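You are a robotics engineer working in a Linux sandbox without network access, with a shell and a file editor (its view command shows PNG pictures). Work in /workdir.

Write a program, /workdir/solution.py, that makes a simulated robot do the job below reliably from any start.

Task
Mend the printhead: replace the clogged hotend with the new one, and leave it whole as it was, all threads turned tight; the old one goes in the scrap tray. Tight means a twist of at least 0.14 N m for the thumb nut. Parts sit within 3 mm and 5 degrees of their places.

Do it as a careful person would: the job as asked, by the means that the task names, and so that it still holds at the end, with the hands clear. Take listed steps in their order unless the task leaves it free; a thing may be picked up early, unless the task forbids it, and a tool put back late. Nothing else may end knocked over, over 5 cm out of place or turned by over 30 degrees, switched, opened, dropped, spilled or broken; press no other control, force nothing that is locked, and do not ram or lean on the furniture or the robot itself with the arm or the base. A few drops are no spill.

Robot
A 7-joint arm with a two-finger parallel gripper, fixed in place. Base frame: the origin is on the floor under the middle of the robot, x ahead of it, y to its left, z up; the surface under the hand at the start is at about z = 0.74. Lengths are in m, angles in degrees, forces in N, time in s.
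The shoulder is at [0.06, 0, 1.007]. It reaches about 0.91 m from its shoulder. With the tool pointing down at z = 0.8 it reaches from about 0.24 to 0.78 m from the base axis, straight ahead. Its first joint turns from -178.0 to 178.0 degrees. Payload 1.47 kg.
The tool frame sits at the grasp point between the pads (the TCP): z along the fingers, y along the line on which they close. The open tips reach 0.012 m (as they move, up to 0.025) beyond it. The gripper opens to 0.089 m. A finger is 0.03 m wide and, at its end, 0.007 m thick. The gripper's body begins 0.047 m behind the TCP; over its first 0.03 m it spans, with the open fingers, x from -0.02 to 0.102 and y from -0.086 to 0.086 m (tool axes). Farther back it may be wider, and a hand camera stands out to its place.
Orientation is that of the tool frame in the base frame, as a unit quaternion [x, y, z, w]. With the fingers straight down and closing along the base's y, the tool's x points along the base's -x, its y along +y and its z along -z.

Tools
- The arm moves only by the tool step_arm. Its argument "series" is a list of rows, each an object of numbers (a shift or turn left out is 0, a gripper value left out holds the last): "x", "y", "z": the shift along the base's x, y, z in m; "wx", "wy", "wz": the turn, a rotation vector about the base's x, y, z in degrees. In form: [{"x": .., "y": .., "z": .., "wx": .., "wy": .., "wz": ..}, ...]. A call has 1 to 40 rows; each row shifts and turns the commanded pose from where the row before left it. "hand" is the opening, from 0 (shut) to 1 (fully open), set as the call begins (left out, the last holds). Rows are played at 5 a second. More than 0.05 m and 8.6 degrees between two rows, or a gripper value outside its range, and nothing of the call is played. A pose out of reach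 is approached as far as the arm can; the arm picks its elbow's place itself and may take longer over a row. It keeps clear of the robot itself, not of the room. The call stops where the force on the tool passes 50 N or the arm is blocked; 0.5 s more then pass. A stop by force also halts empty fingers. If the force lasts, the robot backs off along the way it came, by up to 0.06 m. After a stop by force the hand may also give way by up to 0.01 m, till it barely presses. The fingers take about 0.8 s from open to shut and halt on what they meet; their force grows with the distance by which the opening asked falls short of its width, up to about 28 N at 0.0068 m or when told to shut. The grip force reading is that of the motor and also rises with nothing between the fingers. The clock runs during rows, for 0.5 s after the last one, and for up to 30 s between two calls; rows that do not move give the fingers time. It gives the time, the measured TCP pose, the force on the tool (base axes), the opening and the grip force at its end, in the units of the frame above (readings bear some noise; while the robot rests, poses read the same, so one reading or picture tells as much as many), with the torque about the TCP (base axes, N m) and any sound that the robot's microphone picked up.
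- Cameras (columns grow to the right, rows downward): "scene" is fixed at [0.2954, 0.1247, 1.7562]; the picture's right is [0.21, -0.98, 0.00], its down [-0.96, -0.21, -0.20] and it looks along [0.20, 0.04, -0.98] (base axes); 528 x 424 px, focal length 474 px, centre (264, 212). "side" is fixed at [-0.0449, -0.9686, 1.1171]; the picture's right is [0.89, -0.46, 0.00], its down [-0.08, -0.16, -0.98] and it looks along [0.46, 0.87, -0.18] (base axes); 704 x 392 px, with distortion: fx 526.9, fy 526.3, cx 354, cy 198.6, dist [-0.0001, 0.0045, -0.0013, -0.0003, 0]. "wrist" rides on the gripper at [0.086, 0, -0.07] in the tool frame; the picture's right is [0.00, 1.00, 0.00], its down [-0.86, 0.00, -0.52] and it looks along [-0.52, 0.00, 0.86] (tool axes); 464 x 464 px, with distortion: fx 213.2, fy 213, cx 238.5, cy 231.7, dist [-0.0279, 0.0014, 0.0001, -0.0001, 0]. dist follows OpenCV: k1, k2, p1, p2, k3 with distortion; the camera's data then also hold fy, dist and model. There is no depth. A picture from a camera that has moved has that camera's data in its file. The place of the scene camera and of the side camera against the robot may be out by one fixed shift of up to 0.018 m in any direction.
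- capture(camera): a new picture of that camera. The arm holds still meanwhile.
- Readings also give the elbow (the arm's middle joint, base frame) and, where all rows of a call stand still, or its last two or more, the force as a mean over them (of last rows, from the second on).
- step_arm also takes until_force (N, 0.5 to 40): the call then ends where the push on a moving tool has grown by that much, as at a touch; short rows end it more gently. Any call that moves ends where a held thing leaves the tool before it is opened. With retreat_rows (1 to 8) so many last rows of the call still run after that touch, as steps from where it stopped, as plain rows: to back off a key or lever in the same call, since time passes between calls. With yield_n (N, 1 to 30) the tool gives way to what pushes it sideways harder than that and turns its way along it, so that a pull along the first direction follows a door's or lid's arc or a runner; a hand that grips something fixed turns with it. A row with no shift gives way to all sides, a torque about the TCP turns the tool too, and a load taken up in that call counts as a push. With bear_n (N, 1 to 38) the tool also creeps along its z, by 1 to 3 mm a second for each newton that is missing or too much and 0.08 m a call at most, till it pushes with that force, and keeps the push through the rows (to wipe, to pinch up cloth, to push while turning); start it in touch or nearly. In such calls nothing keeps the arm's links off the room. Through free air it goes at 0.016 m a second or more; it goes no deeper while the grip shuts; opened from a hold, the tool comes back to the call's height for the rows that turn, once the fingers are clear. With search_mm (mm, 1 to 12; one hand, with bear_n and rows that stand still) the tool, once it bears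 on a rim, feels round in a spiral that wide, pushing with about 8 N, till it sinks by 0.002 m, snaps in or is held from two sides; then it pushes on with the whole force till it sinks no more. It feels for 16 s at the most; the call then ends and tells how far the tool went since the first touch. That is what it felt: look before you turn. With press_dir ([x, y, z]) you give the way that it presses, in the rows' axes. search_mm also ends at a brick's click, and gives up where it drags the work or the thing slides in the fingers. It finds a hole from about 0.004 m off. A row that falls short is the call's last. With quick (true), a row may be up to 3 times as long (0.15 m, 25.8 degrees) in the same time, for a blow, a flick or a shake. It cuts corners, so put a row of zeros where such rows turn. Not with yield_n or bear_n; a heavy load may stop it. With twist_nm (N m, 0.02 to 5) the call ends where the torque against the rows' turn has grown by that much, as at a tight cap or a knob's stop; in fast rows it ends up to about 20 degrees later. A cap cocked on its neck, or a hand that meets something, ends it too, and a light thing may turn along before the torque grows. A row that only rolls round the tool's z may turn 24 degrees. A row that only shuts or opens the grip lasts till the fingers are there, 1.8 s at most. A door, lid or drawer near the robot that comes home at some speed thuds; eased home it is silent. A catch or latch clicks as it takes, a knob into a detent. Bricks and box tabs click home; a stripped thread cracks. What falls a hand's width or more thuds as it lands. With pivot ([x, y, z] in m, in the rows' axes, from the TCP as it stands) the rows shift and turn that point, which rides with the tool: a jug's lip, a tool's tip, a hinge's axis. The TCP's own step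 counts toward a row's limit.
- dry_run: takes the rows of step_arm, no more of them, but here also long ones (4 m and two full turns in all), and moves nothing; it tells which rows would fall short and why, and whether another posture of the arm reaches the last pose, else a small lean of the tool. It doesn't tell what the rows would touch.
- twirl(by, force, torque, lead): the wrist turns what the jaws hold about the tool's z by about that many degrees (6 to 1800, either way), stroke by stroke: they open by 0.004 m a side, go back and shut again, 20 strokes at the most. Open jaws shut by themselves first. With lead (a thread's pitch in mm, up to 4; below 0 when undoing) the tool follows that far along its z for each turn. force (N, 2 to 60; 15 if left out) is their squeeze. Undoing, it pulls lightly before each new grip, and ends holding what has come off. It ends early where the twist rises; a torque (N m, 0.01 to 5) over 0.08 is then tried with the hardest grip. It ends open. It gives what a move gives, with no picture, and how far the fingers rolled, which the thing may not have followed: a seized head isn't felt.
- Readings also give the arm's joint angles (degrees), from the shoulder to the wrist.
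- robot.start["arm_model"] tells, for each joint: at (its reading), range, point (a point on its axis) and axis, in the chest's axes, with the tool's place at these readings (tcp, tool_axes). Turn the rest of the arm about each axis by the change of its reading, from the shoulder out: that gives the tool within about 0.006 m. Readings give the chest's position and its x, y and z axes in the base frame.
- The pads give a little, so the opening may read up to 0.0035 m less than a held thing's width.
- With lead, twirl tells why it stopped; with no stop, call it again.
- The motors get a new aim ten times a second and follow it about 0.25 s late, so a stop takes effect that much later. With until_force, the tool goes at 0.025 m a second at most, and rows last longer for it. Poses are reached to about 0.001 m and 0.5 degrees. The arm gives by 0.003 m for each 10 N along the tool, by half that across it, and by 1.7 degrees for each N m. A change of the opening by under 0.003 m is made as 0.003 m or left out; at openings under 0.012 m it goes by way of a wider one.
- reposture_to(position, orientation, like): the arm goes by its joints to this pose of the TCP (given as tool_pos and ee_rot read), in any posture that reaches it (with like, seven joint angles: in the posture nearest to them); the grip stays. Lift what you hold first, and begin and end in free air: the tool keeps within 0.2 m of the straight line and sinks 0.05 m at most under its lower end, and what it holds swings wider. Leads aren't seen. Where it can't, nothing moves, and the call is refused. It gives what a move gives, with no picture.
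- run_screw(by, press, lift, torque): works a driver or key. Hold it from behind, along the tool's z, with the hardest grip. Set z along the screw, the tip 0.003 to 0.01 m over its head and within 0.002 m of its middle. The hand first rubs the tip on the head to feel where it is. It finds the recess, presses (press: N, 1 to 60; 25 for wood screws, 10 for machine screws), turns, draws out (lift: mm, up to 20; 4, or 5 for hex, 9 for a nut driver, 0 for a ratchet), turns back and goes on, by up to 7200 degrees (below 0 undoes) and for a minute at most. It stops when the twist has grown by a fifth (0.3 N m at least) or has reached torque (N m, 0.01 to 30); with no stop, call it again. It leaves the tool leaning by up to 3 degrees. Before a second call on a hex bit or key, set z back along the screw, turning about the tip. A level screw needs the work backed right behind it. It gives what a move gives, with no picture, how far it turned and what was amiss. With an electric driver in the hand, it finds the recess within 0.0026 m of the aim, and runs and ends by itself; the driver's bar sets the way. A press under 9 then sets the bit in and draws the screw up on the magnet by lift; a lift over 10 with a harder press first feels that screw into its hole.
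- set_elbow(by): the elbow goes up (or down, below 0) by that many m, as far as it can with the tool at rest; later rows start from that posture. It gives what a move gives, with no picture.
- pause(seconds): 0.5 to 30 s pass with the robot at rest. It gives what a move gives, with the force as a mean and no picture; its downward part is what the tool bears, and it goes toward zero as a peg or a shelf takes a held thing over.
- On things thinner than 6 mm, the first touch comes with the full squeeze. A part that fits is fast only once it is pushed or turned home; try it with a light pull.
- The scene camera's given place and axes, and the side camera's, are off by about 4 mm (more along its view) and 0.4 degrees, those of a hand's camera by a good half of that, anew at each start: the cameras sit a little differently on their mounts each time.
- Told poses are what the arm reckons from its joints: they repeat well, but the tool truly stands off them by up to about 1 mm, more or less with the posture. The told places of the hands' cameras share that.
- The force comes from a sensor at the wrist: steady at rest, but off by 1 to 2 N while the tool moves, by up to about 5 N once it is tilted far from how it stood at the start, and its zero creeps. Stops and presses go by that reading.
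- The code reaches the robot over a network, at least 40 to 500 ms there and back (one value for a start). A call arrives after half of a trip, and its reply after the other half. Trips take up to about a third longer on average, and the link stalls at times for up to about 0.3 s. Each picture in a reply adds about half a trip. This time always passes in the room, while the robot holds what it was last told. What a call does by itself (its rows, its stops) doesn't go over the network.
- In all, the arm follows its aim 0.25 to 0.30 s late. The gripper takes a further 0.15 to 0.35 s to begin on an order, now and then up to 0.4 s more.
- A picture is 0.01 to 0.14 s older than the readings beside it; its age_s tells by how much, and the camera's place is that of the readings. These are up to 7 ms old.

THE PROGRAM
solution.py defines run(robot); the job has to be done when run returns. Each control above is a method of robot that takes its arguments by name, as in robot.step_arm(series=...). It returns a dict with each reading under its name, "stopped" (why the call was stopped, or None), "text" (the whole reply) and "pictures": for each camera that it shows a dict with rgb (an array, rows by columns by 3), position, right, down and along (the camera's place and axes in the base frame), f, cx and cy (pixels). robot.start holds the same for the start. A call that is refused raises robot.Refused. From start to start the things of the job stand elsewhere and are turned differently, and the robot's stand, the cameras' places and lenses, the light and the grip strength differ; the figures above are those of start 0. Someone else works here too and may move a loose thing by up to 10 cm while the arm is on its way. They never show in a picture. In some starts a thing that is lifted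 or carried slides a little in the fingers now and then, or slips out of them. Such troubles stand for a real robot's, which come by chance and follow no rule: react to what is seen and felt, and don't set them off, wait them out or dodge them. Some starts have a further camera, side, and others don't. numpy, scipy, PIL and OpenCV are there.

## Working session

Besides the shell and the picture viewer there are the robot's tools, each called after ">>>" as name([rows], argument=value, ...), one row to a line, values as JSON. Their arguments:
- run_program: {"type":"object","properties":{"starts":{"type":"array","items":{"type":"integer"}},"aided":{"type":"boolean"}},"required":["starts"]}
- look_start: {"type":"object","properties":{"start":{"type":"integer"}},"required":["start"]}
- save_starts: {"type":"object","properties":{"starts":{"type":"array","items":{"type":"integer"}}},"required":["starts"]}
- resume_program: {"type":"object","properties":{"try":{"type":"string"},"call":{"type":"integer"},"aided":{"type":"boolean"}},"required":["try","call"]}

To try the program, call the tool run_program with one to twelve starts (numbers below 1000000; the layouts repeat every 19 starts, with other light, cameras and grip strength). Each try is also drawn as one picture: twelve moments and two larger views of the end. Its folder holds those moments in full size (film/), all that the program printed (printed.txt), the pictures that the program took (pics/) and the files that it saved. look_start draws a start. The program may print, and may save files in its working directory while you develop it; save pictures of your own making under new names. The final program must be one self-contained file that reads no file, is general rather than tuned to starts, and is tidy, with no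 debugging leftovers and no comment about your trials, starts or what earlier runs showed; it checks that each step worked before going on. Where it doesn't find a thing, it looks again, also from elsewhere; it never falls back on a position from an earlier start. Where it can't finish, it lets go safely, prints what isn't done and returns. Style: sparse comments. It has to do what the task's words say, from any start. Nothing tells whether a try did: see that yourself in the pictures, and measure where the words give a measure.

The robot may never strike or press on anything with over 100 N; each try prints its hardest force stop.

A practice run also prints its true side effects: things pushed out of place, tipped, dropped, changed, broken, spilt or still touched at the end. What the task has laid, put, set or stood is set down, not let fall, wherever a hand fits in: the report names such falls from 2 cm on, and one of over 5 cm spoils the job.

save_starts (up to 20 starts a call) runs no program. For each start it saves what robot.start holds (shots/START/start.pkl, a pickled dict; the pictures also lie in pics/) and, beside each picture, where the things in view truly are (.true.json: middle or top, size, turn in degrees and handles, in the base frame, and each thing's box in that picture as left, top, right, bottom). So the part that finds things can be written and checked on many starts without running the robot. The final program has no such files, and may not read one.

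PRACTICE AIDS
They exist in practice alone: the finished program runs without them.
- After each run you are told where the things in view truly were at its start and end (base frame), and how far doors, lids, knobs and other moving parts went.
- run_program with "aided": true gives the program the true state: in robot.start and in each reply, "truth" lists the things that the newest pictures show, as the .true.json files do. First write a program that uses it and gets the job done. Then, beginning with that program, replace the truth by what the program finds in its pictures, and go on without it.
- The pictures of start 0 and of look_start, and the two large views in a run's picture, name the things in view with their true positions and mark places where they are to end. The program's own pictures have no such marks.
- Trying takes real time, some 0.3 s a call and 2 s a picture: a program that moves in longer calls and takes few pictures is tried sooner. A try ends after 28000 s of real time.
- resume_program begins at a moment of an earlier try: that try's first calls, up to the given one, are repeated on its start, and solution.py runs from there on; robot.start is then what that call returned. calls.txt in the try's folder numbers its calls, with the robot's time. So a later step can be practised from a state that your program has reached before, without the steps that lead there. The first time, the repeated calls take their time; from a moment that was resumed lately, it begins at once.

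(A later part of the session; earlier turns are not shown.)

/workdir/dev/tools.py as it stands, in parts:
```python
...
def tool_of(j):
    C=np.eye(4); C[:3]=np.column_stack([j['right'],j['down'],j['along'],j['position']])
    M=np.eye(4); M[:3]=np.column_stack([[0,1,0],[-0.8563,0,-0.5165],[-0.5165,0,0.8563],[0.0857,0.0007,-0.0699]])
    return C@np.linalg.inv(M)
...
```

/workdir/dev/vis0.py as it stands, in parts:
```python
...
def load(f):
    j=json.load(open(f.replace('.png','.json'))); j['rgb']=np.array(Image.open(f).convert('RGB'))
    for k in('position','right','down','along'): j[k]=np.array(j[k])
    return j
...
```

View /workdir/pics/v.png

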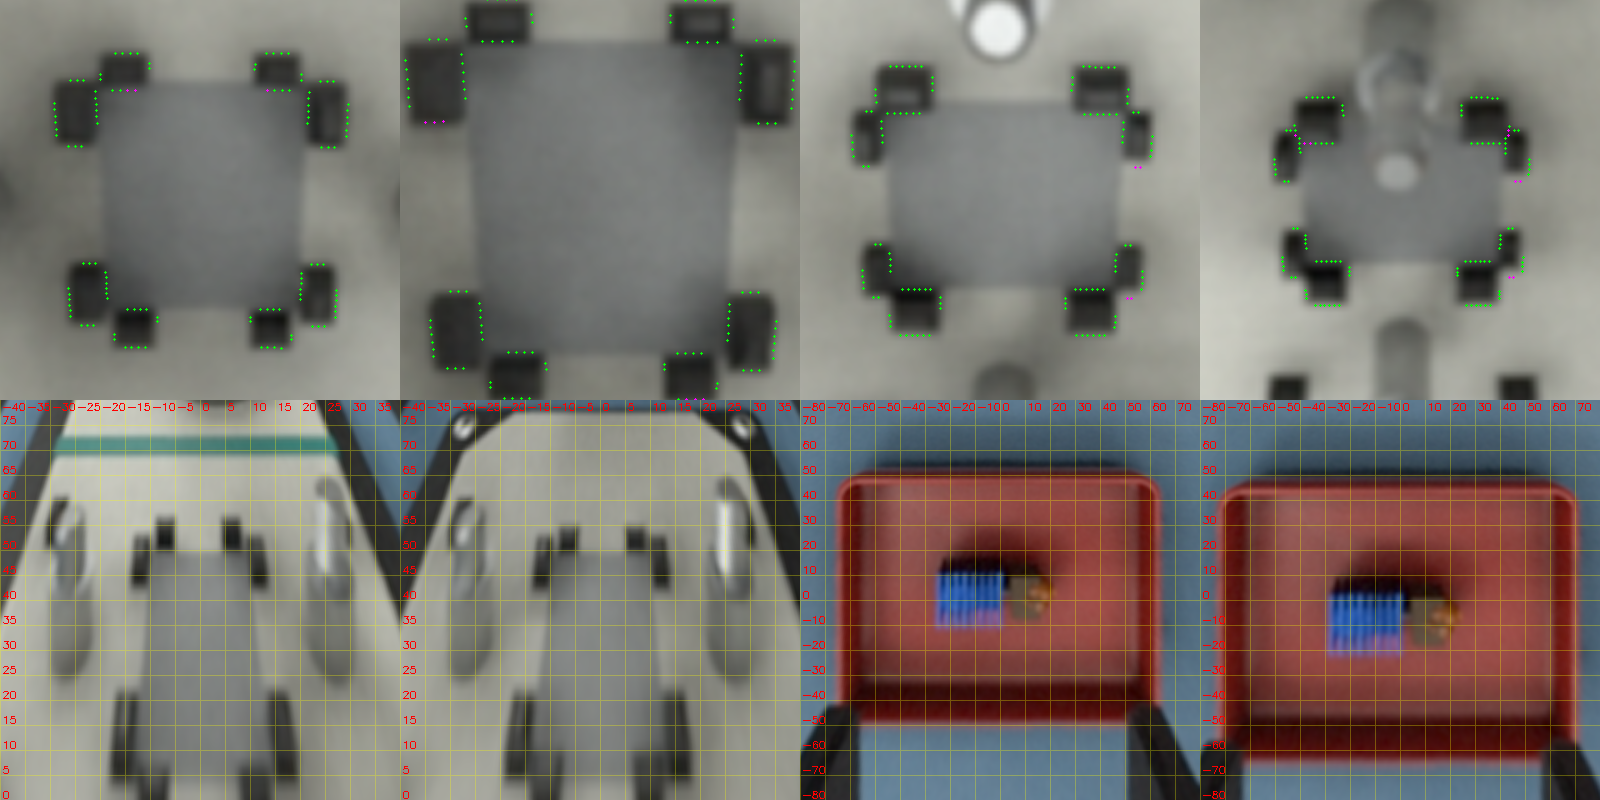

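```bash
cd /workdir/dev; cat > p1_vision.py <<'E'
"""Mend the printhead: take off cover, nut and bar, swap the hotend, and put it all back."""
import itertools

import cv2
import numpy as np
from scipy.spatial.transform import Rotation

MM = 0.001
X, Y, Z = np.eye(3)


class Trouble(Exception):
    """The job cannot go on."""


class Mishap(Trouble):
    """A step failed in a way that a fresh look and another try may mend."""


# ---------------------------------------------------------------- geometry

def spin(axis, degrees):
    T = np.eye(4)
    T[:3, :3] = cv2.Rodrigues(np.radians(degrees) * np.asarray(axis, float))[0]
    return T


def pose(p=(0, 0, 0), yaw=0.0):
    T = spin(Z, yaw)
    T[:3, 3] = p
    return T


DOWN = spin(Y, 180)


def raised(T, by):
    return pose((0, 0, by)) @ T


def nudged(T, step):
    """T shifted by step[:3] and turned about its own origin by step[3:] (radians), in outer axes."""
    N = T.copy()
    N[:3, :3] = cv2.Rodrigues(np.asarray(step[3:6], float))[0] @ T[:3, :3]
    N[:3, 3] += step[:3]
    return N


def inverse(T):
    return np.linalg.inv(T)


def carry(T, points):
    return np.asarray(points, float) @ T[:3, :3].T + T[:3, 3]


def yaw_of(T):
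    return np.degrees(np.arctan2(T[1, 0], T[0, 0]))


def tilt_of(T):
    return np.degrees(np.arccos(np.clip(T[2, 2], -1, 1)))


def wrap(degrees):
    return (degrees + 180) % 360 - 180


def turn_between(A, B):
    return np.degrees(Rotation.from_matrix(B[:3, :3] @ A[:3, :3].T).as_rotvec())


def angle(A, B):
    return np.linalg.norm(turn_between(A, B))


def gap(A, B):
    return np.linalg.norm(A[:3, 3] - B[:3, 3])


def rectangle(x0, x1, y0, y1):
    return np.array([[x0, y0], [x1, y0], [x1, y1], [x0, y1]], float)


def circle(x, y, r, n=16):
    a = np.arange(n) * 2 * np.pi / n
    return np.stack([x + r * np.cos(a), y + r * np.sin(a)], 1)


def clearance(moving, fixed):
    """A lower bound of the distance between two lists of (model, pose), by separating axes."""
    def solids(things):
        return (np.concatenate([carry(T, m.boxes.mean(1)) for m, T in things]),
                np.concatenate([np.tile(T[:3, :3].T, (len(m.boxes), 1, 1)) for m, T in things]),
                np.concatenate([m.boxes[:, 1] - m.boxes[:, 0] for m, _ in things]) / 2)

    a, b = solids(moving), solids(fixed)
    i, j = np.indices((len(a[0]), len(b[0]))).reshape(2, -1)
    crossed = np.cross(a[1][i][:, :, None], b[1][j][:, None]).reshape(-1, 9, 3)
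    axes = np.concatenate([a[1][i], b[1][j], crossed], 1)
    size = np.linalg.norm(axes, axis=2)
    apart = np.abs(axes @ (a[0][i] - b[0][j])[:, :, None])
    for (_, frames, halves), k in ((a, i), (b, j)):
        apart -= np.abs(axes @ frames[k].transpose(0, 2, 1)) @ halves[k][:, :, None]
    return np.where(size > 0.01, apart[..., 0] / np.maximum(size, 0.01), -1).max(1).min()


# ---------------------------------------------------------------- models (mm)

class Model:
    """Boxes that a thing fills, and points on its edges with the tone seen inside each.

    `blob` is what a search looks for first: a tone, the place of a patch of it and the patch's size."""

    def __init__(self, *boxes, blob=None):
        self.boxes = MM * np.array(boxes, float).reshape(-1, 3, 2).transpose(0, 2, 1)
        self.blob = blob
        self.point, self.along, self.out, self.face_a, self.face_b = (np.zeros((0, 3)) for _ in range(5))
        self.tone = np.zeros(0, 'U6')
        self.crease, self.fine = np.zeros(0, bool), np.zeros(0, bool)

    def edge(self, a, b, out, face_a, face_b, tone, crease=False, fine=False, inset=1.0, step=2.0):
        a, b = np.asarray(a, float), np.asarray(b, float)
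        length = np.linalg.norm(b - a)
        along = (b - a) / length
        n = max(1, int(round((length - 2 * inset) / step)))
        s = inset + (np.arange(n) + 0.5) * (length - 2 * inset) / n
        self.point = np.concatenate([self.point, MM * (a + s[:, None] * along)])
        each = dict(along=along, out=out, face_a=face_a, face_b=face_b, tone=tone, crease=crease, fine=fine)
        for name, value in each.items():
            setattr(self, name, np.concatenate([getattr(self, name), [value] * n]))

    @staticmethod
    def sides(outline):
        for a, b in zip(outline, np.roll(outline, -1, 0)):
            yield a, b, np.array([b[1] - a[1], a[0] - b[0], 0]) / np.linalg.norm(b - a)

    def mark(self, outline, z, tone, **options):
        for a, b, out in self.sides(outline):
            self.edge([*a, z], [*b, z], out, Z, Z, tone, **options)

    def prism(self, outline, z0, z1, tone, **options):
        sides = list(self.sides(outline))
        for (a, b, out), (_, _, following) in zip(sides, sides[1:] + sides[:1]):
            self.edge([*a, z1], [*b, z1], out + Z, out, Z, tone, **options)
            self.edge([*a, z0], [*b, z0], out - Z, out, -Z, tone, **options)
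            if z1 - z0 > 2 * options.get('inset', 1) + 3:
                self.edge([*b, z0], [*b, z1], out + following, out, following, tone, **options)

    def corners(self):
        pick = np.array(list(itertools.product((0, 1), repeat=3)))
        return self.boxes[:, pick, [0, 1, 2]].reshape(-1, 3)

    def lowest(self, T):
        return carry(T, self.corners())[:, 2].min()


def head_model():
    """Origin on the table under the hotend's seat; x to the nozzle, y to the threaded stud."""
    lugs = [(*sorted((i * x0, i * x1)), *sorted((j * y0, j * y1)), 30, 36)
            for x0, x1, y0, y1 in ((13.5, 16.2, 5.6, 10.4), (7.6, 13.3, 11.5, 15.3), (14.3, 20.1, 33.1, 37.1))
            for i in (-1, 1) for j in (-1, 1)]
    m = Model((-124, 76, -62.5, 62.5, 0, 4), (-84, 36, -42, 42, 4, 30), (-96, 48, -30, 30, 4, 30),
              (-90, 42, -36, 36, 4, 30), (-101, -74, -47, 47, 4, 12), (26, 53, -47, 47, 4, 12),
              (-120, -96, -7, 7, 8, 23), (-91, -49, -13, 29, 30, 40),
              (-4.5, 4.5, 21.5, 30.5, 30, 46), (-3, 3, 23, 29, 46, 62),
              (-4.5, 4.5, -30.5, -21.5, 30, 46), (-3, 3, -29, -23, 46, 58), *lugs,
              blob=('dark', (-70, 8, 40), 10))
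    m.prism(rectangle(-124, 76, -62.5, 62.5), 0.8, 4, 'dark', inset=9, step=5)
    body = np.array([[-84, -42], [36, -42], [48, -30], [48, 30], [36, 42], [-84, 42], [-96, 30], [-96, -30]], float)
    for a, b, out in m.sides(body):
        m.edge([*a, 30], [*b, 30], out + Z, out, Z, 'light', inset=2, step=3)
    for x, out in ((-39.8, -X), (-34, X)):
        m.edge([x, -39, 30.8], [x, 39, 30.8], out, Z, Z, 'teal')
    m.mark(circle(-69.9, 8, 17.3, 32), 40, 'dark', inset=0, step=4)
    m.mark(circle(-69.9, 8, 5.2, 12), 41.6, 'light', inset=0, step=4)
    return m


def cover_model():
    m = Model((-23, 23, -40, 40, -21.7, 21.7), blob=('pale', (0, 0, 10), 20))
    m.prism(rectangle(-22.8, 22.8, -39.8, 39.8), -21.7, 21.6, 'any', step=3)
    for s in (-1, 1):
        m.edge([15.8 * s, -20, 22.4], [15.8 * s, 20, 22.4], s * X, Z, Z, 'dark', step=1.5)
        for x in 6.65 * np.arange(-1.5, 2) + 1.3 * s:
            for z, cap in ((23.2, Z), (22.4, -Z)):
                m.edge([x, -20, z], [x, 20, z], s * X + cap, s * X, cap, 'light', fine=True, step=4)
        for x in 6.65 * np.arange(-2, 3):
            m.edge([x - 1, 21.8 * s, 22.4], [x + 1, 21.8 * s, 22.4], s * Y, Z, Z, 'dark', inset=0, step=0.5)
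    for a, b, out in m.sides(rectangle(-23.1, 23.1, -40.1, 40.1)):
        for z, way in ((13.5, -Z), (17.5, Z)):
            m.edge([*a, z], [*b, z], way, out, out, 'teal', fine=True, inset=3, step=5)
    return m


def nut_model():
    m = Model((-10, 10, -7, 7, -7, 7), (-7, 7, -10, 10, -7, 7), blob=('dark', (0, 0, 0), 7))
    m.prism(circle(0, 0, 10, 24), -7, 7, 'dark', inset=0, step=1.5)
    return m


def bar_model():
    m = Model((-7, 7, -34, 34, -4, 4), blob=('red', (0, 0, 2), 15))
    m.prism(rectangle(-7, 7, -34, 34), -4, 4, 'red', crease=True, inset=3, step=1.5)
    for y in (-26, 26):
        m.mark(circle(0, y, 3.4, 12), 4, 'dark', fine=True, inset=0)
    return m


def hotend_model():
    """Origin in the middle of the heatsink; x to the nozzle."""
    m = Model((-13, 13, -11, 11, -8, 8), (17, 29, -9, 9, -8, 6.5), (29, 35.4, -3, 3, -3, 3),
              blob=('blue', (0, 0, 0), 9))
    m.prism(rectangle(-12.9, 12.9, -10.8, 10.8), -7.8, 8.2, 'blue', step=1.5)
    m.mark(rectangle(17.1, 28.7, -8.8, 8.8), 6.5, 'any', step=1.0)
    return m


def tray_model():
    m = Model((-65, 65, -50, 50, 0, 4), (-65, -59, -50, 50, 4, 22), (59, 65, -50, 50, 4, 22),
              (-65, 65, -50, -44, 4, 22), (-65, 65, 44, 50, 4, 22), blob=('red', (0, 0, 12), 35))
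    m.prism(rectangle(-65, 65, -50, 50), 1, 22, 'red', inset=10, step=4)
    return m


def tip_reach(width):
    """How far the fingertips stand beyond the TCP at this opening."""
    return MM * np.interp(width / MM, [0, 20, 30, 46, 60, 70, 89], [24.5, 25.3, 25, 23.5, 21, 18.8, 12.3])


def hand_model(width, whole=True):
    """The hand in the tool frame; if not whole, only what its own camera sees of it."""
    half, tip = width / 2 / MM, tip_reach(width) / MM
    links = ((15, 0, 7, 53, 0), (11, 0, 13, 45, 11), (19, 0, 17, 55, 40), (19, 0, 31, 70, 48), (14, 0, 46, 80, 59))
    fingers = [(-x, x, *sorted((s * (half + y0), s * (half + y1))), tip - back, tip - front)
               for x, y0, y1, back, front in links for s in (-1, 1)]
    body = [(-25, 102, -86, 86, -77, -47), (-50, 112, -90, 90, -260, -77)] if whole else [(-40, 34, -70, 70, -200, -47)]
    return Model(*fingers, *body)


HEAD, COVER, NUT, BAR, HOTEND, TRAY = head_model(), cover_model(), nut_model(), bar_model(), hotend_model(), tray_model()
TABLE = Model((-2000, 2000, -2000, 2000, -100, 0))


# ---------------------------------------------------------------- pictures

class Picture:
    """A camera picture; `hand` lists the (model, pose) of the fingers that hide part of it."""

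    def __init__(self, data, hand=(), mount=np.eye(4)):
        self.rgb = cv2.GaussianBlur(data['rgb'].astype(np.float32), (0, 0), 0.6)
        self.told = np.eye(4)
        self.told[:3] = np.column_stack([data['right'], data['down'], data['along'], data['position']])
        self.camera = self.told @ mount
        self.lens = np.array([[data['f'], 0, data['cx'] - 0.5], [0, data.get('fy', data['f']), data['cy'] - 0.5], [0, 0, 1]])
        self.dist = np.array(data.get('dist', np.zeros(5)), float)
        self.hand = hand
        r, g, b = (np.log(self.rgb[..., i] + 12) for i in range(3))
        light = np.log(self.rgb.mean(2) + 12)
        self.tones = dict(light=light, dark=-light, pale=np.minimum(r, b), red=r - g, blue=1.6 * (b - g), teal=g - r)
        h, w = light.shape
        coarse = np.stack(np.meshgrid(np.arange(2, w, 4), np.arange(2, h, 4)), -1)
        free = ~self.hidden(self.camera[:3, 3] + self.rays(coarse), hand, 2 * MM)
        self.free = cv2.resize(free.reshape(coarse.shape[:2]).astype(np.float32), (w, h))

    def project(self, points, camera=None):
        p = carry(inverse(self.camera if camera is None else camera), points)
        depth = np.maximum(p[..., 2], 1e-3)
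        x, y = p[..., 0] / depth, p[..., 1] / depth
        r2 = np.minimum(x * x + y * y, 4)
        k1, k2, p1, p2, k3 = self.dist
        radial = 1 + r2 * (k1 + r2 * (k2 + r2 * k3))
        u = x * radial + 2 * p1 * x * y + p2 * (r2 + 2 * x * x)
        v = y * radial + p1 * (r2 + 2 * y * y) + 2 * p2 * x * y
        return np.clip(np.stack([u, v], -1) * self.lens.diagonal()[:2] + self.lens[:2, 2], -5000, 5000)

    def rays(self, pixels):
        flat = cv2.undistortPoints(np.asarray(pixels, float).reshape(-1, 1, 2), self.lens, self.dist).reshape(-1, 2)
        return np.column_stack([flat, np.ones(len(flat))]) @ self.camera[:3, :3].T

    def inside(self, pixels, margin=0):
        h, w = self.free.shape
        return np.all((pixels >= margin) & (pixels <= np.array([w, h]) - 1 - margin), -1)

    def shows(self, pixels):
        return self.inside(pixels, 1) & (sample(self.free, pixels) > 0.9)

    def hidden(self, points, things, grow):
        """Which points lie behind a box of the things, the boxes grown by that much."""
        hit = np.zeros(len(points), bool)
        for model, T in things:
            back = inverse(T)
            start = carry(back, points)
            ray = carry(back, self.camera[:3, 3]) - start
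            ray[np.abs(ray) < 1e-9] = 1e-9
            for low, high in model.boxes:
                a, b = (low - grow - start) / ray, (high + grow - start) / ray
                near, far = np.minimum(a, b).max(1), np.maximum(a, b).min(1)
                hit |= (near < far) & (far > 0) & (near < 1)
        return hit

    def from_above(self, points, others=()):
        """The pixels of a grid of points, and which of them are in sight."""
        pixels = self.project(points)
        seen = self.shows(pixels)
        seen[seen] = ~self.hidden(points[seen], others, 2 * MM)
        return pixels, seen

    def colour(self, points):
        return np.median(sample(self.rgb, self.project(points)[None])[0], 0) + 12


def sample(image, pixels):
    pixels = pixels.astype(np.float32)
    return cv2.remap(image, pixels[..., 0], pixels[..., 1], cv2.INTER_LINEAR, borderMode=cv2.BORDER_REPLICATE)


def grid(xs, ys, z):
    x, y = np.meshgrid(xs, ys)
    return np.stack([x, y, np.full_like(x, z)], -1)


# ---------------------------------------------------------------- fitting models to edges

def find_edges(picture, model, T, reach, others=()):
    """For each visible edge point of the model at T: where the picture shows that edge, within reach pixels."""
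    points = carry(T, model.point)
    eye = carry(inverse(T), picture.camera[:3, 3]) - model.point
    eye /= np.linalg.norm(eye, axis=1, keepdims=True)
    a, b = (eye * model.face_a).sum(1), (eye * model.face_b).sum(1)
    flat = (model.face_a == model.face_b).all(1)
    outline = (a > 0) != (b > 0)
    crease = (np.minimum(a, b) > 0.25) & model.crease
    use = np.flatnonzero((outline | crease | (flat & (a > 0.25))) & picture.inside(picture.project(points), 4))
    lifted = points[use] + 1.5 * MM * eye[use] @ T[:3, :3].T
    use = use[~(picture.hidden(lifted, [(model, T)], -0.3 * MM)
                | picture.hidden(points[use], picture.hand, 0.8 * MM)
                | picture.hidden(lifted, others, 0.3 * MM))]
    if len(use) == 0:
        return use, np.zeros((0, 2)), np.zeros((0, 2)), np.zeros(0), np.zeros(0)
    at = picture.project(points[use])
    along = picture.project(carry(T, model.point[use] + MM * model.along[use])) - at
    along /= np.linalg.norm(along, axis=1, keepdims=True) + 1e-9
    normal = along[:, ::-1] * [1, -1]
    out = picture.project(carry(T, model.point[use] + MM * model.out[use])) - at
    normal *= np.sign((normal * out).sum(1))[:, None]

    s = np.arange(-reach - 2, reach + 2.01, 0.5)
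    line = at[:, None] + s[None, :, None] * normal[:, None]
    lines = [line + k * along[:, None] for k in (-1.3, 0, 1.3)]
    colour = sum(sample(picture.rgb, q) for q in lines) / 3
    slope = np.linalg.norm(colour[:, 5:-3] - colour[:, 3:-5], axis=2)
    logs = np.log(colour + 12)
    contrast = np.abs(logs[:, 1:-7] - logs[:, 7:-1]).max(2)
    tone = np.where(crease[use], 'any', model.tone[use])
    for name in set(tone) - {'any'}:
        rows = tone == name
        profile = sum(sample(picture.tones[name], q[rows]) for q in lines) / 3
        contrast[rows] = profile[:, 1:-7] - profile[:, 7:-1]
    gate = np.clip((contrast - 0.03) / 0.15, 0, 1)
    s = s[4:-4]
    best = np.argmax(np.sqrt(slope) * gate * np.exp(-0.5 * (s / reach) ** 2), 1)
    rows = np.arange(len(use))
    for _ in range(3):
        best = np.clip(best, 1, len(s) - 2)
        best += np.argmax(slope[rows[:, None], best[:, None] + [-1, 0, 1]], 1) - 1
    peaked = (best > 0) & (best < len(s) - 1)
    best = np.clip(best, 1, len(s) - 2)
    left, mid, right = (slope[rows, best + k] for k in (-1, 0, 1))
    offset = s[best] + 0.5 * np.clip(0.5 * (right - left) / np.maximum(2 * mid - left - right, 1e-6), -0.5, 0.5)
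    return use, at + offset[:, None] * normal, normal, offset, gate[rows, best] * peaked


def fit(pictures, model, state, spread, others=(), reaches=(6, 4, 3, 2, 2)):
    """Edge fit over a vector of unknowns q with the prior widths `spread`.

    state(q) gives the model's pose and the camera's mount (None: as it is).
    Returns q and the share of edge points that the pictures bear out."""
    spread = np.maximum(spread, 1e-6)
    q = np.zeros(len(spread))

    def measure(reach):
        T, mount = state(q)
        for picture in pictures:
            picture.camera = picture.camera if mount is None else picture.told @ mount
        return [find_edges(picture, model, T, reach, others) for picture in pictures]

    def errors(values, found):
        T, mount = state(values)
        return np.concatenate([
            ((p.project(carry(T, model.point[use]), None if mount is None else p.told @ mount) - at) * normal).sum(1)
            for p, (use, at, normal, _, _) in zip(pictures, found)])

    for reach in reaches:
        found = measure(reach)
        trust = np.concatenate([f[4] for f in found])
        if trust.sum() < 8:
            return q, 0.0
        error = errors(q, found)
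        slopes = np.stack([errors(q + 1e-5 * d, found) - error for d in np.eye(len(q))], 1) / 1e-5
        step = np.zeros(len(q))
        for scale in (reach / 2, reach / 3, reach / 4, reach / 4):
            weighted = slopes.T * trust / (1 + ((error + slopes @ step) / scale) ** 2)
            step = -np.linalg.solve(weighted @ slopes + np.diag(spread ** -2), weighted @ error + q / spread ** 2)
        q = q + step
    support = np.concatenate([f[4] * np.exp(-0.5 * (f[3] / 0.8) ** 2) for f in measure(2)])
    return q, support.sum() / max(len(support), 20)


def fit_pose(pictures, model, T, shift, turn, others=(), axes=np.eye(3), **options):
    """The model's pose near T; shift (mm) and turn (degrees) are the prior widths along the given axes."""
    def state(q):
        return nudged(T, np.concatenate([axes @ q[:3], axes @ q[3:]])), None

    spread = np.concatenate([MM * np.array(shift, float), np.radians(turn)])
    q, support = fit(pictures, model, state, spread, others, **options)
    return state(q)[0], support


# ---------------------------------------------------------------- searching pictures

def glance(picture, model, poses, depth):
    """How well the tones just inside and outside the model's bold edges suit each of the poses."""
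    pick = np.flatnonzero(~model.fine)
    pick = pick[::max(1, len(pick) // 150)]
    point, out, tone = model.point[pick], model.out[pick], model.tone[pick]
    R, t = poses[:, :3, :3], poses[:, None, :3, 3]
    eye = (picture.camera[:3, 3] - t) @ R - point
    a, b = ((eye * face[pick]).sum(2) > 0 for face in (model.face_a, model.face_b))
    facing = (a != b) | (a & (model.face_a == model.face_b).all(1)[pick])
    inner, outer = (picture.project((point + s * depth * out) @ R.transpose(0, 2, 1) + t) for s in (-1, 1))
    contrast = np.abs(np.log(sample(picture.rgb, inner) + 12) - np.log(sample(picture.rgb, outer) + 12)).max(2) - 0.1
    for name in set(tone) - {'any'}:
        own = tone == name
        contrast[:, own] = sample(picture.tones[name], inner[:, own]) - sample(picture.tones[name], outer[:, own])
    seen = facing & picture.shows(inner) & picture.shows(outer)
    return (np.clip(contrast / 0.35, -1, 1) * seen).sum(1) / (0.7 * seen.sum(1) + 0.3 * facing.sum(1) + 1)


def blobs(picture, tone, size, z, others, count):
    """Places at height z where a patch of that tone and size stands out most."""
    step = float(np.clip(size / 3, 3 * MM, 8 * MM))
    points = grid(np.arange(-0.2, 0.95, step), np.arange(-0.9, 0.9, step), z)
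    pixels, seen = picture.from_above(points, others)
    weight = seen.astype(np.float32)
    image = sample(picture.tones[tone], pixels) * weight
    centre, around = (cv2.GaussianBlur(image, (0, 0), s) / (cv2.GaussianBlur(weight, (0, 0), s) + 1e-4)
                      for s in (size / step, 2 * size / step))
    response = (centre - around) * weight
    peaks = (response == cv2.dilate(response, np.ones((5, 5)))) & (response > 0.03)
    return points[peaks][np.argsort(-response[peaks])[:count]]


def find(picture, model, level, others=(), lying=np.eye(4), count=8):
    """Poses in which the model, lying so on a surface at that level, suits the picture; best first, with scores."""
    tone, anchor, size = model.blob
    rest = raised(lying, level - model.lowest(lying))
    anchor = carry(rest, MM * np.array(anchor))
    radius = np.linalg.norm(carry(rest, model.point)[:, :2] - anchor[:2], axis=1).max()
    depth = max(2.5 * MM, radius / 35, size * MM / 6)
    yaws = np.linspace(0, 360, int(5 * radius / depth), endpoint=False)
    turns = np.array([pose(yaw=yaw) @ pose(-anchor) @ rest for yaw in yaws])
    spread = np.arange(-2, 3) * depth * (1 if size > 10 else 0.6)
    shifts = np.array([pose((x, y, 0)) for x in spread for y in spread])
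    found = []
    for centre in blobs(picture, tone, size * MM, anchor[2], others, count):
        poses = (pose(centre) @ shifts[:, None] @ turns).reshape(-1, 4, 4)
        scores = glance(picture, model, poses, depth)
        if scores.max() > 0.25:
            T, support = fit_pose([picture], model, poses[scores.argmax()], (6, 6, 1), (0, 0, 8), others)
            found.append(((support + glance(picture, model, T[None], depth)[0]) / 2, T))
    return sorted(found, key=lambda f: -f[0])


def find_leaflet(pictures, head, white):
    """The leaning sheet behind the printhead as (model, pose), from the line on which it stands; or None."""
    step = 4 * MM
    points = carry(head, grid(np.arange(-0.6, 0.6, step), np.arange(0.06, 0.6, step), 0))
    paper = np.zeros(points.shape[:2], bool)
    for picture in pictures:
        pixels, seen = picture.from_above(points, [(HEAD, head), (COVER, head @ pose((0, 0, 0.054)))])
        logs = np.log((sample(picture.rgb, pixels) + 12) / white)
        paper |= seen & (np.ptp(logs, axis=2) < 0.2) & (logs.mean(2) > -0.35)
    _, labels, stats, _ = cv2.connectedComponentsWithStats(paper.astype(np.uint8))
    areas = stats[1:, cv2.CC_STAT_AREA] * step ** 2
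    if len(areas) == 0 or areas.max() < 0.01:
        return None
    local = carry(inverse(head), points[labels == 1 + areas.argmax()])[:, :2].astype(np.float32)
    hull = cv2.approxPolyDP(cv2.convexHull(local), 1.5 * step, True)[:, 0].astype(float)
    a, b, _ = max(Model.sides(hull), key=lambda s: np.linalg.norm(s[1] - s[0]) * max(0, -s[2][1]) ** 4)
    length = np.linalg.norm(b - a) / MM
    half = max(length / 2, 420 - length / 2) + 10
    foot = head @ pose((*(a + b) / 2, 0), np.degrees(np.arctan2(*(b - a)[::-1])))
    return Model((-half, half, 0, 330, -40, 0)), foot @ spin(X, 57)
E
cat > t.py <<'E'
from p1_vision import *
import p1_vision as S
from tools import *
import pickle,time
def truth(n):
    th={}
    for f in glob.glob(f'/workdir/shots/{n}/pics/*.true.json'):
        for t in json.load(open(f))['things']:
            if 'centre' in t: th[t['name']]=t
    return th
for n in range(19):
    st=pickle.load(open(f'/workdir/shots/{n}/start.pkl','rb')); th=truth(n)
    tool=np.eye(4); tool[:3,:3]=Rotation.from_quat(st['ee_rot']).as_matrix(); tool[:3,3]=st['tool_pos']
    c=th['head cover']; H=pose(c['centre'][:2]+[0.74],c['yaw'])
    t=th['new hotend']; N=pose(t['centre'],t['yaw'])@pose((-0.011,0,0)); TR=H@pose((.276,.03,0))
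    for cam in('scene','wrist'):
        t0=time.time(); p=Picture(st['pictures'][cam],[(hand_model(.089,False),tool)] if cam=='wrist' else ())
        s=f'{n:2d} {cam}'
        for nm,m,T0 in(('head',HEAD,H),('hot',HOTEND,N),('tray',TRAY,TR)):
            f=find(p,m,0.74,count=16 if m is HEAD else 6)
            s+=f' | {nm} '+' '.join(f'{sc:.2f}'+(f'*({gap(T,T0)*1e3:.0f},{wrap(yaw_of(T)-yaw_of(T0)):.0f})' if gap(T,T0)<0.04 else '') for sc,T in f[:3])
        print(s,f'{time.time()-t0:.1f}s')
E
python3 t.py
```

```text
 0 scene | head 0.70*(8,0) 0.27*(40,-3) 0.26 | hot 0.90*(7,-0) 0.77 0.45 | tray 0.53 0.47*(18,-180) 0.46 4.2s
 0 wrist | head 0.63*(2,-0) 0.23 0.23 | hot 0.94*(1,0) 0.44 0.34 | tray 0.74*(4,180) 0.53 0.53 4.0s
 1 scene | head 0.84*(11,-0) 0.23 | hot 0.89*(11,-5) 0.65 0.52 | tray 0.87*(10,180) 0.56 0.51 3.9s
 1 wrist | head 0.59*(1,0) | hot 0.78*(3,2) 0.36 0.28 | tray 0.44 0.38*(33,-146) 0.35 4.0s
 2 scene | head 0.88*(14,0) 0.27 0.26 | hot 0.85*(17,5) 0.28 0.21 | tray 0.84*(15,179) 0.78 0.57 4.0s
 2 wrist | head 0.72*(2,-0) 0.26 0.23 | hot 0.37 0.33 0.32 | tray 0.47 0.44 0.43 4.1s
 3 scene | head 0.78*(6,0) 0.21 0.20 | hot 0.97*(7,-1) 0.43 0.32 | tray 0.92*(8,-180) 0.65 0.46 4.0s
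 3 wrist | head 0.63*(2,0) 0.24 0.21 | hot 0.91*(2,-0) 0.44 0.37 | tray 0.86*(3,-180) 0.39 0.37 4.0s
 4 scene | head 0.82*(3,0) 0.22*(13,-31) 0.22 | hot 0.68*(7,-3) 0.40 0.37 | tray 0.96*(4,180) 0.42 0.41 3.9s
 4 wrist | head 0.65*(2,-0) 0.21 | hot 0.58 0.47 0.46 | tray 0.76*(4,178) 0.54 0.43 4.0s
 5 scene | head 0.80*(11,-0) 0.32 0.24 | hot 0.90*(13,-0) 0.46 0.33 | tray 0.96*(8,180) 0.57 0.53 4.1s
 5 wrist | head 0.69*(1,1) 0.28 0.25 | hot 0.45 0.41 0.40 | tray 0.83*(4,-180) 0.60 0.48 4.1s
 6 scene | head 0.76*(10,0) 0.26 0.25*(20,90) | hot 0.45 0.36 0.36 | tray 0.94*(10,-180) 0.57 0.55 4.1s
 6 wrist | head 0.24 | hot 0.47 0.37 0.36 | tray 0.87*(1,180) 0.48 0.38 3.9s
 7 scene | head 0.76*(7,1) 0.24 0.23 | hot 0.99*(5,0) 0.47 0.45 | tray 0.59 0.58*(28,91) 0.54 4.0s
 7 wrist | head 0.56*(1,0) 0.24 0.23 | hot 0.93*(1,0) 0.39 0.28 | tray 0.83*(5,180) 0.55 0.50 4.0s
 8 scene | head 0.79*(2,-0) 0.29*(37,-0) 0.21 | hot 0.95*(4,1) 0.44 0.38 | tray 0.86*(4,180) 0.56 0.47 3.9s
 8 wrist | head 0.70*(6,-0) 0.25 0.18 | hot 0.83*(6,-179) 0.38 0.34 | tray 0.75*(13,179) 0.56 0.47 4.0s
 9 scene | head 0.79*(5,0) 0.25 0.21 | hot 0.93*(10,-1) 0.51 0.47 | tray 0.97*(2,-180) 0.67 0.40 4.1s
 9 wrist | head 0.73*(5,0) 0.24 0.19 | hot 0.96*(6,-1) 0.38 0.35 | tray 0.81*(4,-179) 0.40 0.40 4.1s
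10 scene | head 0.86*(5,0) | hot 0.89*(5,2) 0.58 0.53 | tray 0.83*(7,180) 0.75 0.64 4.0s
10 wrist | head 0.61*(4,-0) 0.35 0.20 | hot 0.85*(3,0) 0.38 0.31 | tray 0.72*(4,180) 0.51 0.45 4.1s
11 scene | head 0.78*(10,0) 0.26 0.22 | hot 0.97*(12,-0) 0.68 0.49 | tray 0.97*(9,180) 0.64 0.51 4.1s
11 wrist | head 0.74*(4,1) 0.27 0.26 | hot 0.93*(5,-2) 0.49 0.39 | tray 0.84*(5,-179) 0.51 0.51 4.0s
12 scene | head 0.76*(10,0) 0.27 0.21 | hot 0.92*(11,-0) 0.45 0.44 | tray 0.96*(5,-180) 0.57 0.40 4.3s
12 wrist | head 0.62*(2,0) | hot 0.80*(5,-2) 0.37 0.36 | tray 0.83*(3,179) 0.57 0.50 4.1s
13 scene | head 0.28 0.27 0.23 | hot 0.52 0.42*(29,6) 0.39 | tray 0.98*(23,-179) 0.62 0.59 4.0s
13 wrist | head 0.79*(1,0) 0.30 0.28 | hot 0.84*(3,0) 0.33 0.30 | tray 0.83*(3,-180) 0.64 0.59 4.1s
14 scene | head 0.84*(17,-0) 0.26*(27,90) 0.26 | hot 0.91*(19,-1) 0.73 0.31 | tray 0.92*(16,180) 0.64 0.40 4.0s
14 wrist | head 0.17 | hot 0.89*(6,1) 0.37 0.24 | tray 0.73*(15,90) 0.44 0.39 4.0s
15 scene | head 0.83*(7,-0) 0.26 0.21 | hot 0.97*(7,-0) 0.60 0.43 | tray 0.82*(6,180) 0.43 0.30 3.9s
15 wrist | head 0.85*(3,-0) 0.24 0.22 | hot 0.91*(2,-1) 0.40 0.34 | tray 0.81*(5,179) 0.49 0.47 4.0s
16 scene | head 0.79*(9,1) 0.24 0.22 | hot 0.90*(10,0) 0.36 0.34 | tray 0.88*(10,-180) 0.42 0.37 3.9s
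16 wrist | head 0.84*(2,0) 0.29 0.24 | hot 0.92*(2,1) 0.30 0.28 | tray 0.77*(4,180) 0.68 0.60 4.1s
17 scene | head 0.73*(10,-0) 0.26 0.22 | hot 0.73*(7,-0) 0.58 0.38 | tray 0.60 0.45 0.35 4.0s
17 wrist | head 0.25 0.24 0.22 | hot 0.41*(9,141) 0.39 0.34 | tray 0.86*(6,179) 0.46 0.44 4.1s
18 scene | head 0.79*(16,-0) 0.26*(35,-1) 0.22 | hot 0.89*(16,-2) 0.57 0.51 | tray 0.96*(19,180) 0.43 0.37 4.0s
18 wrist | head 0.38*(3,-0) 0.24 0.20 | hot 0.34 0.29 0.17 | tray 0.87*(2,-180) 0.45 0.44 3.8s
```

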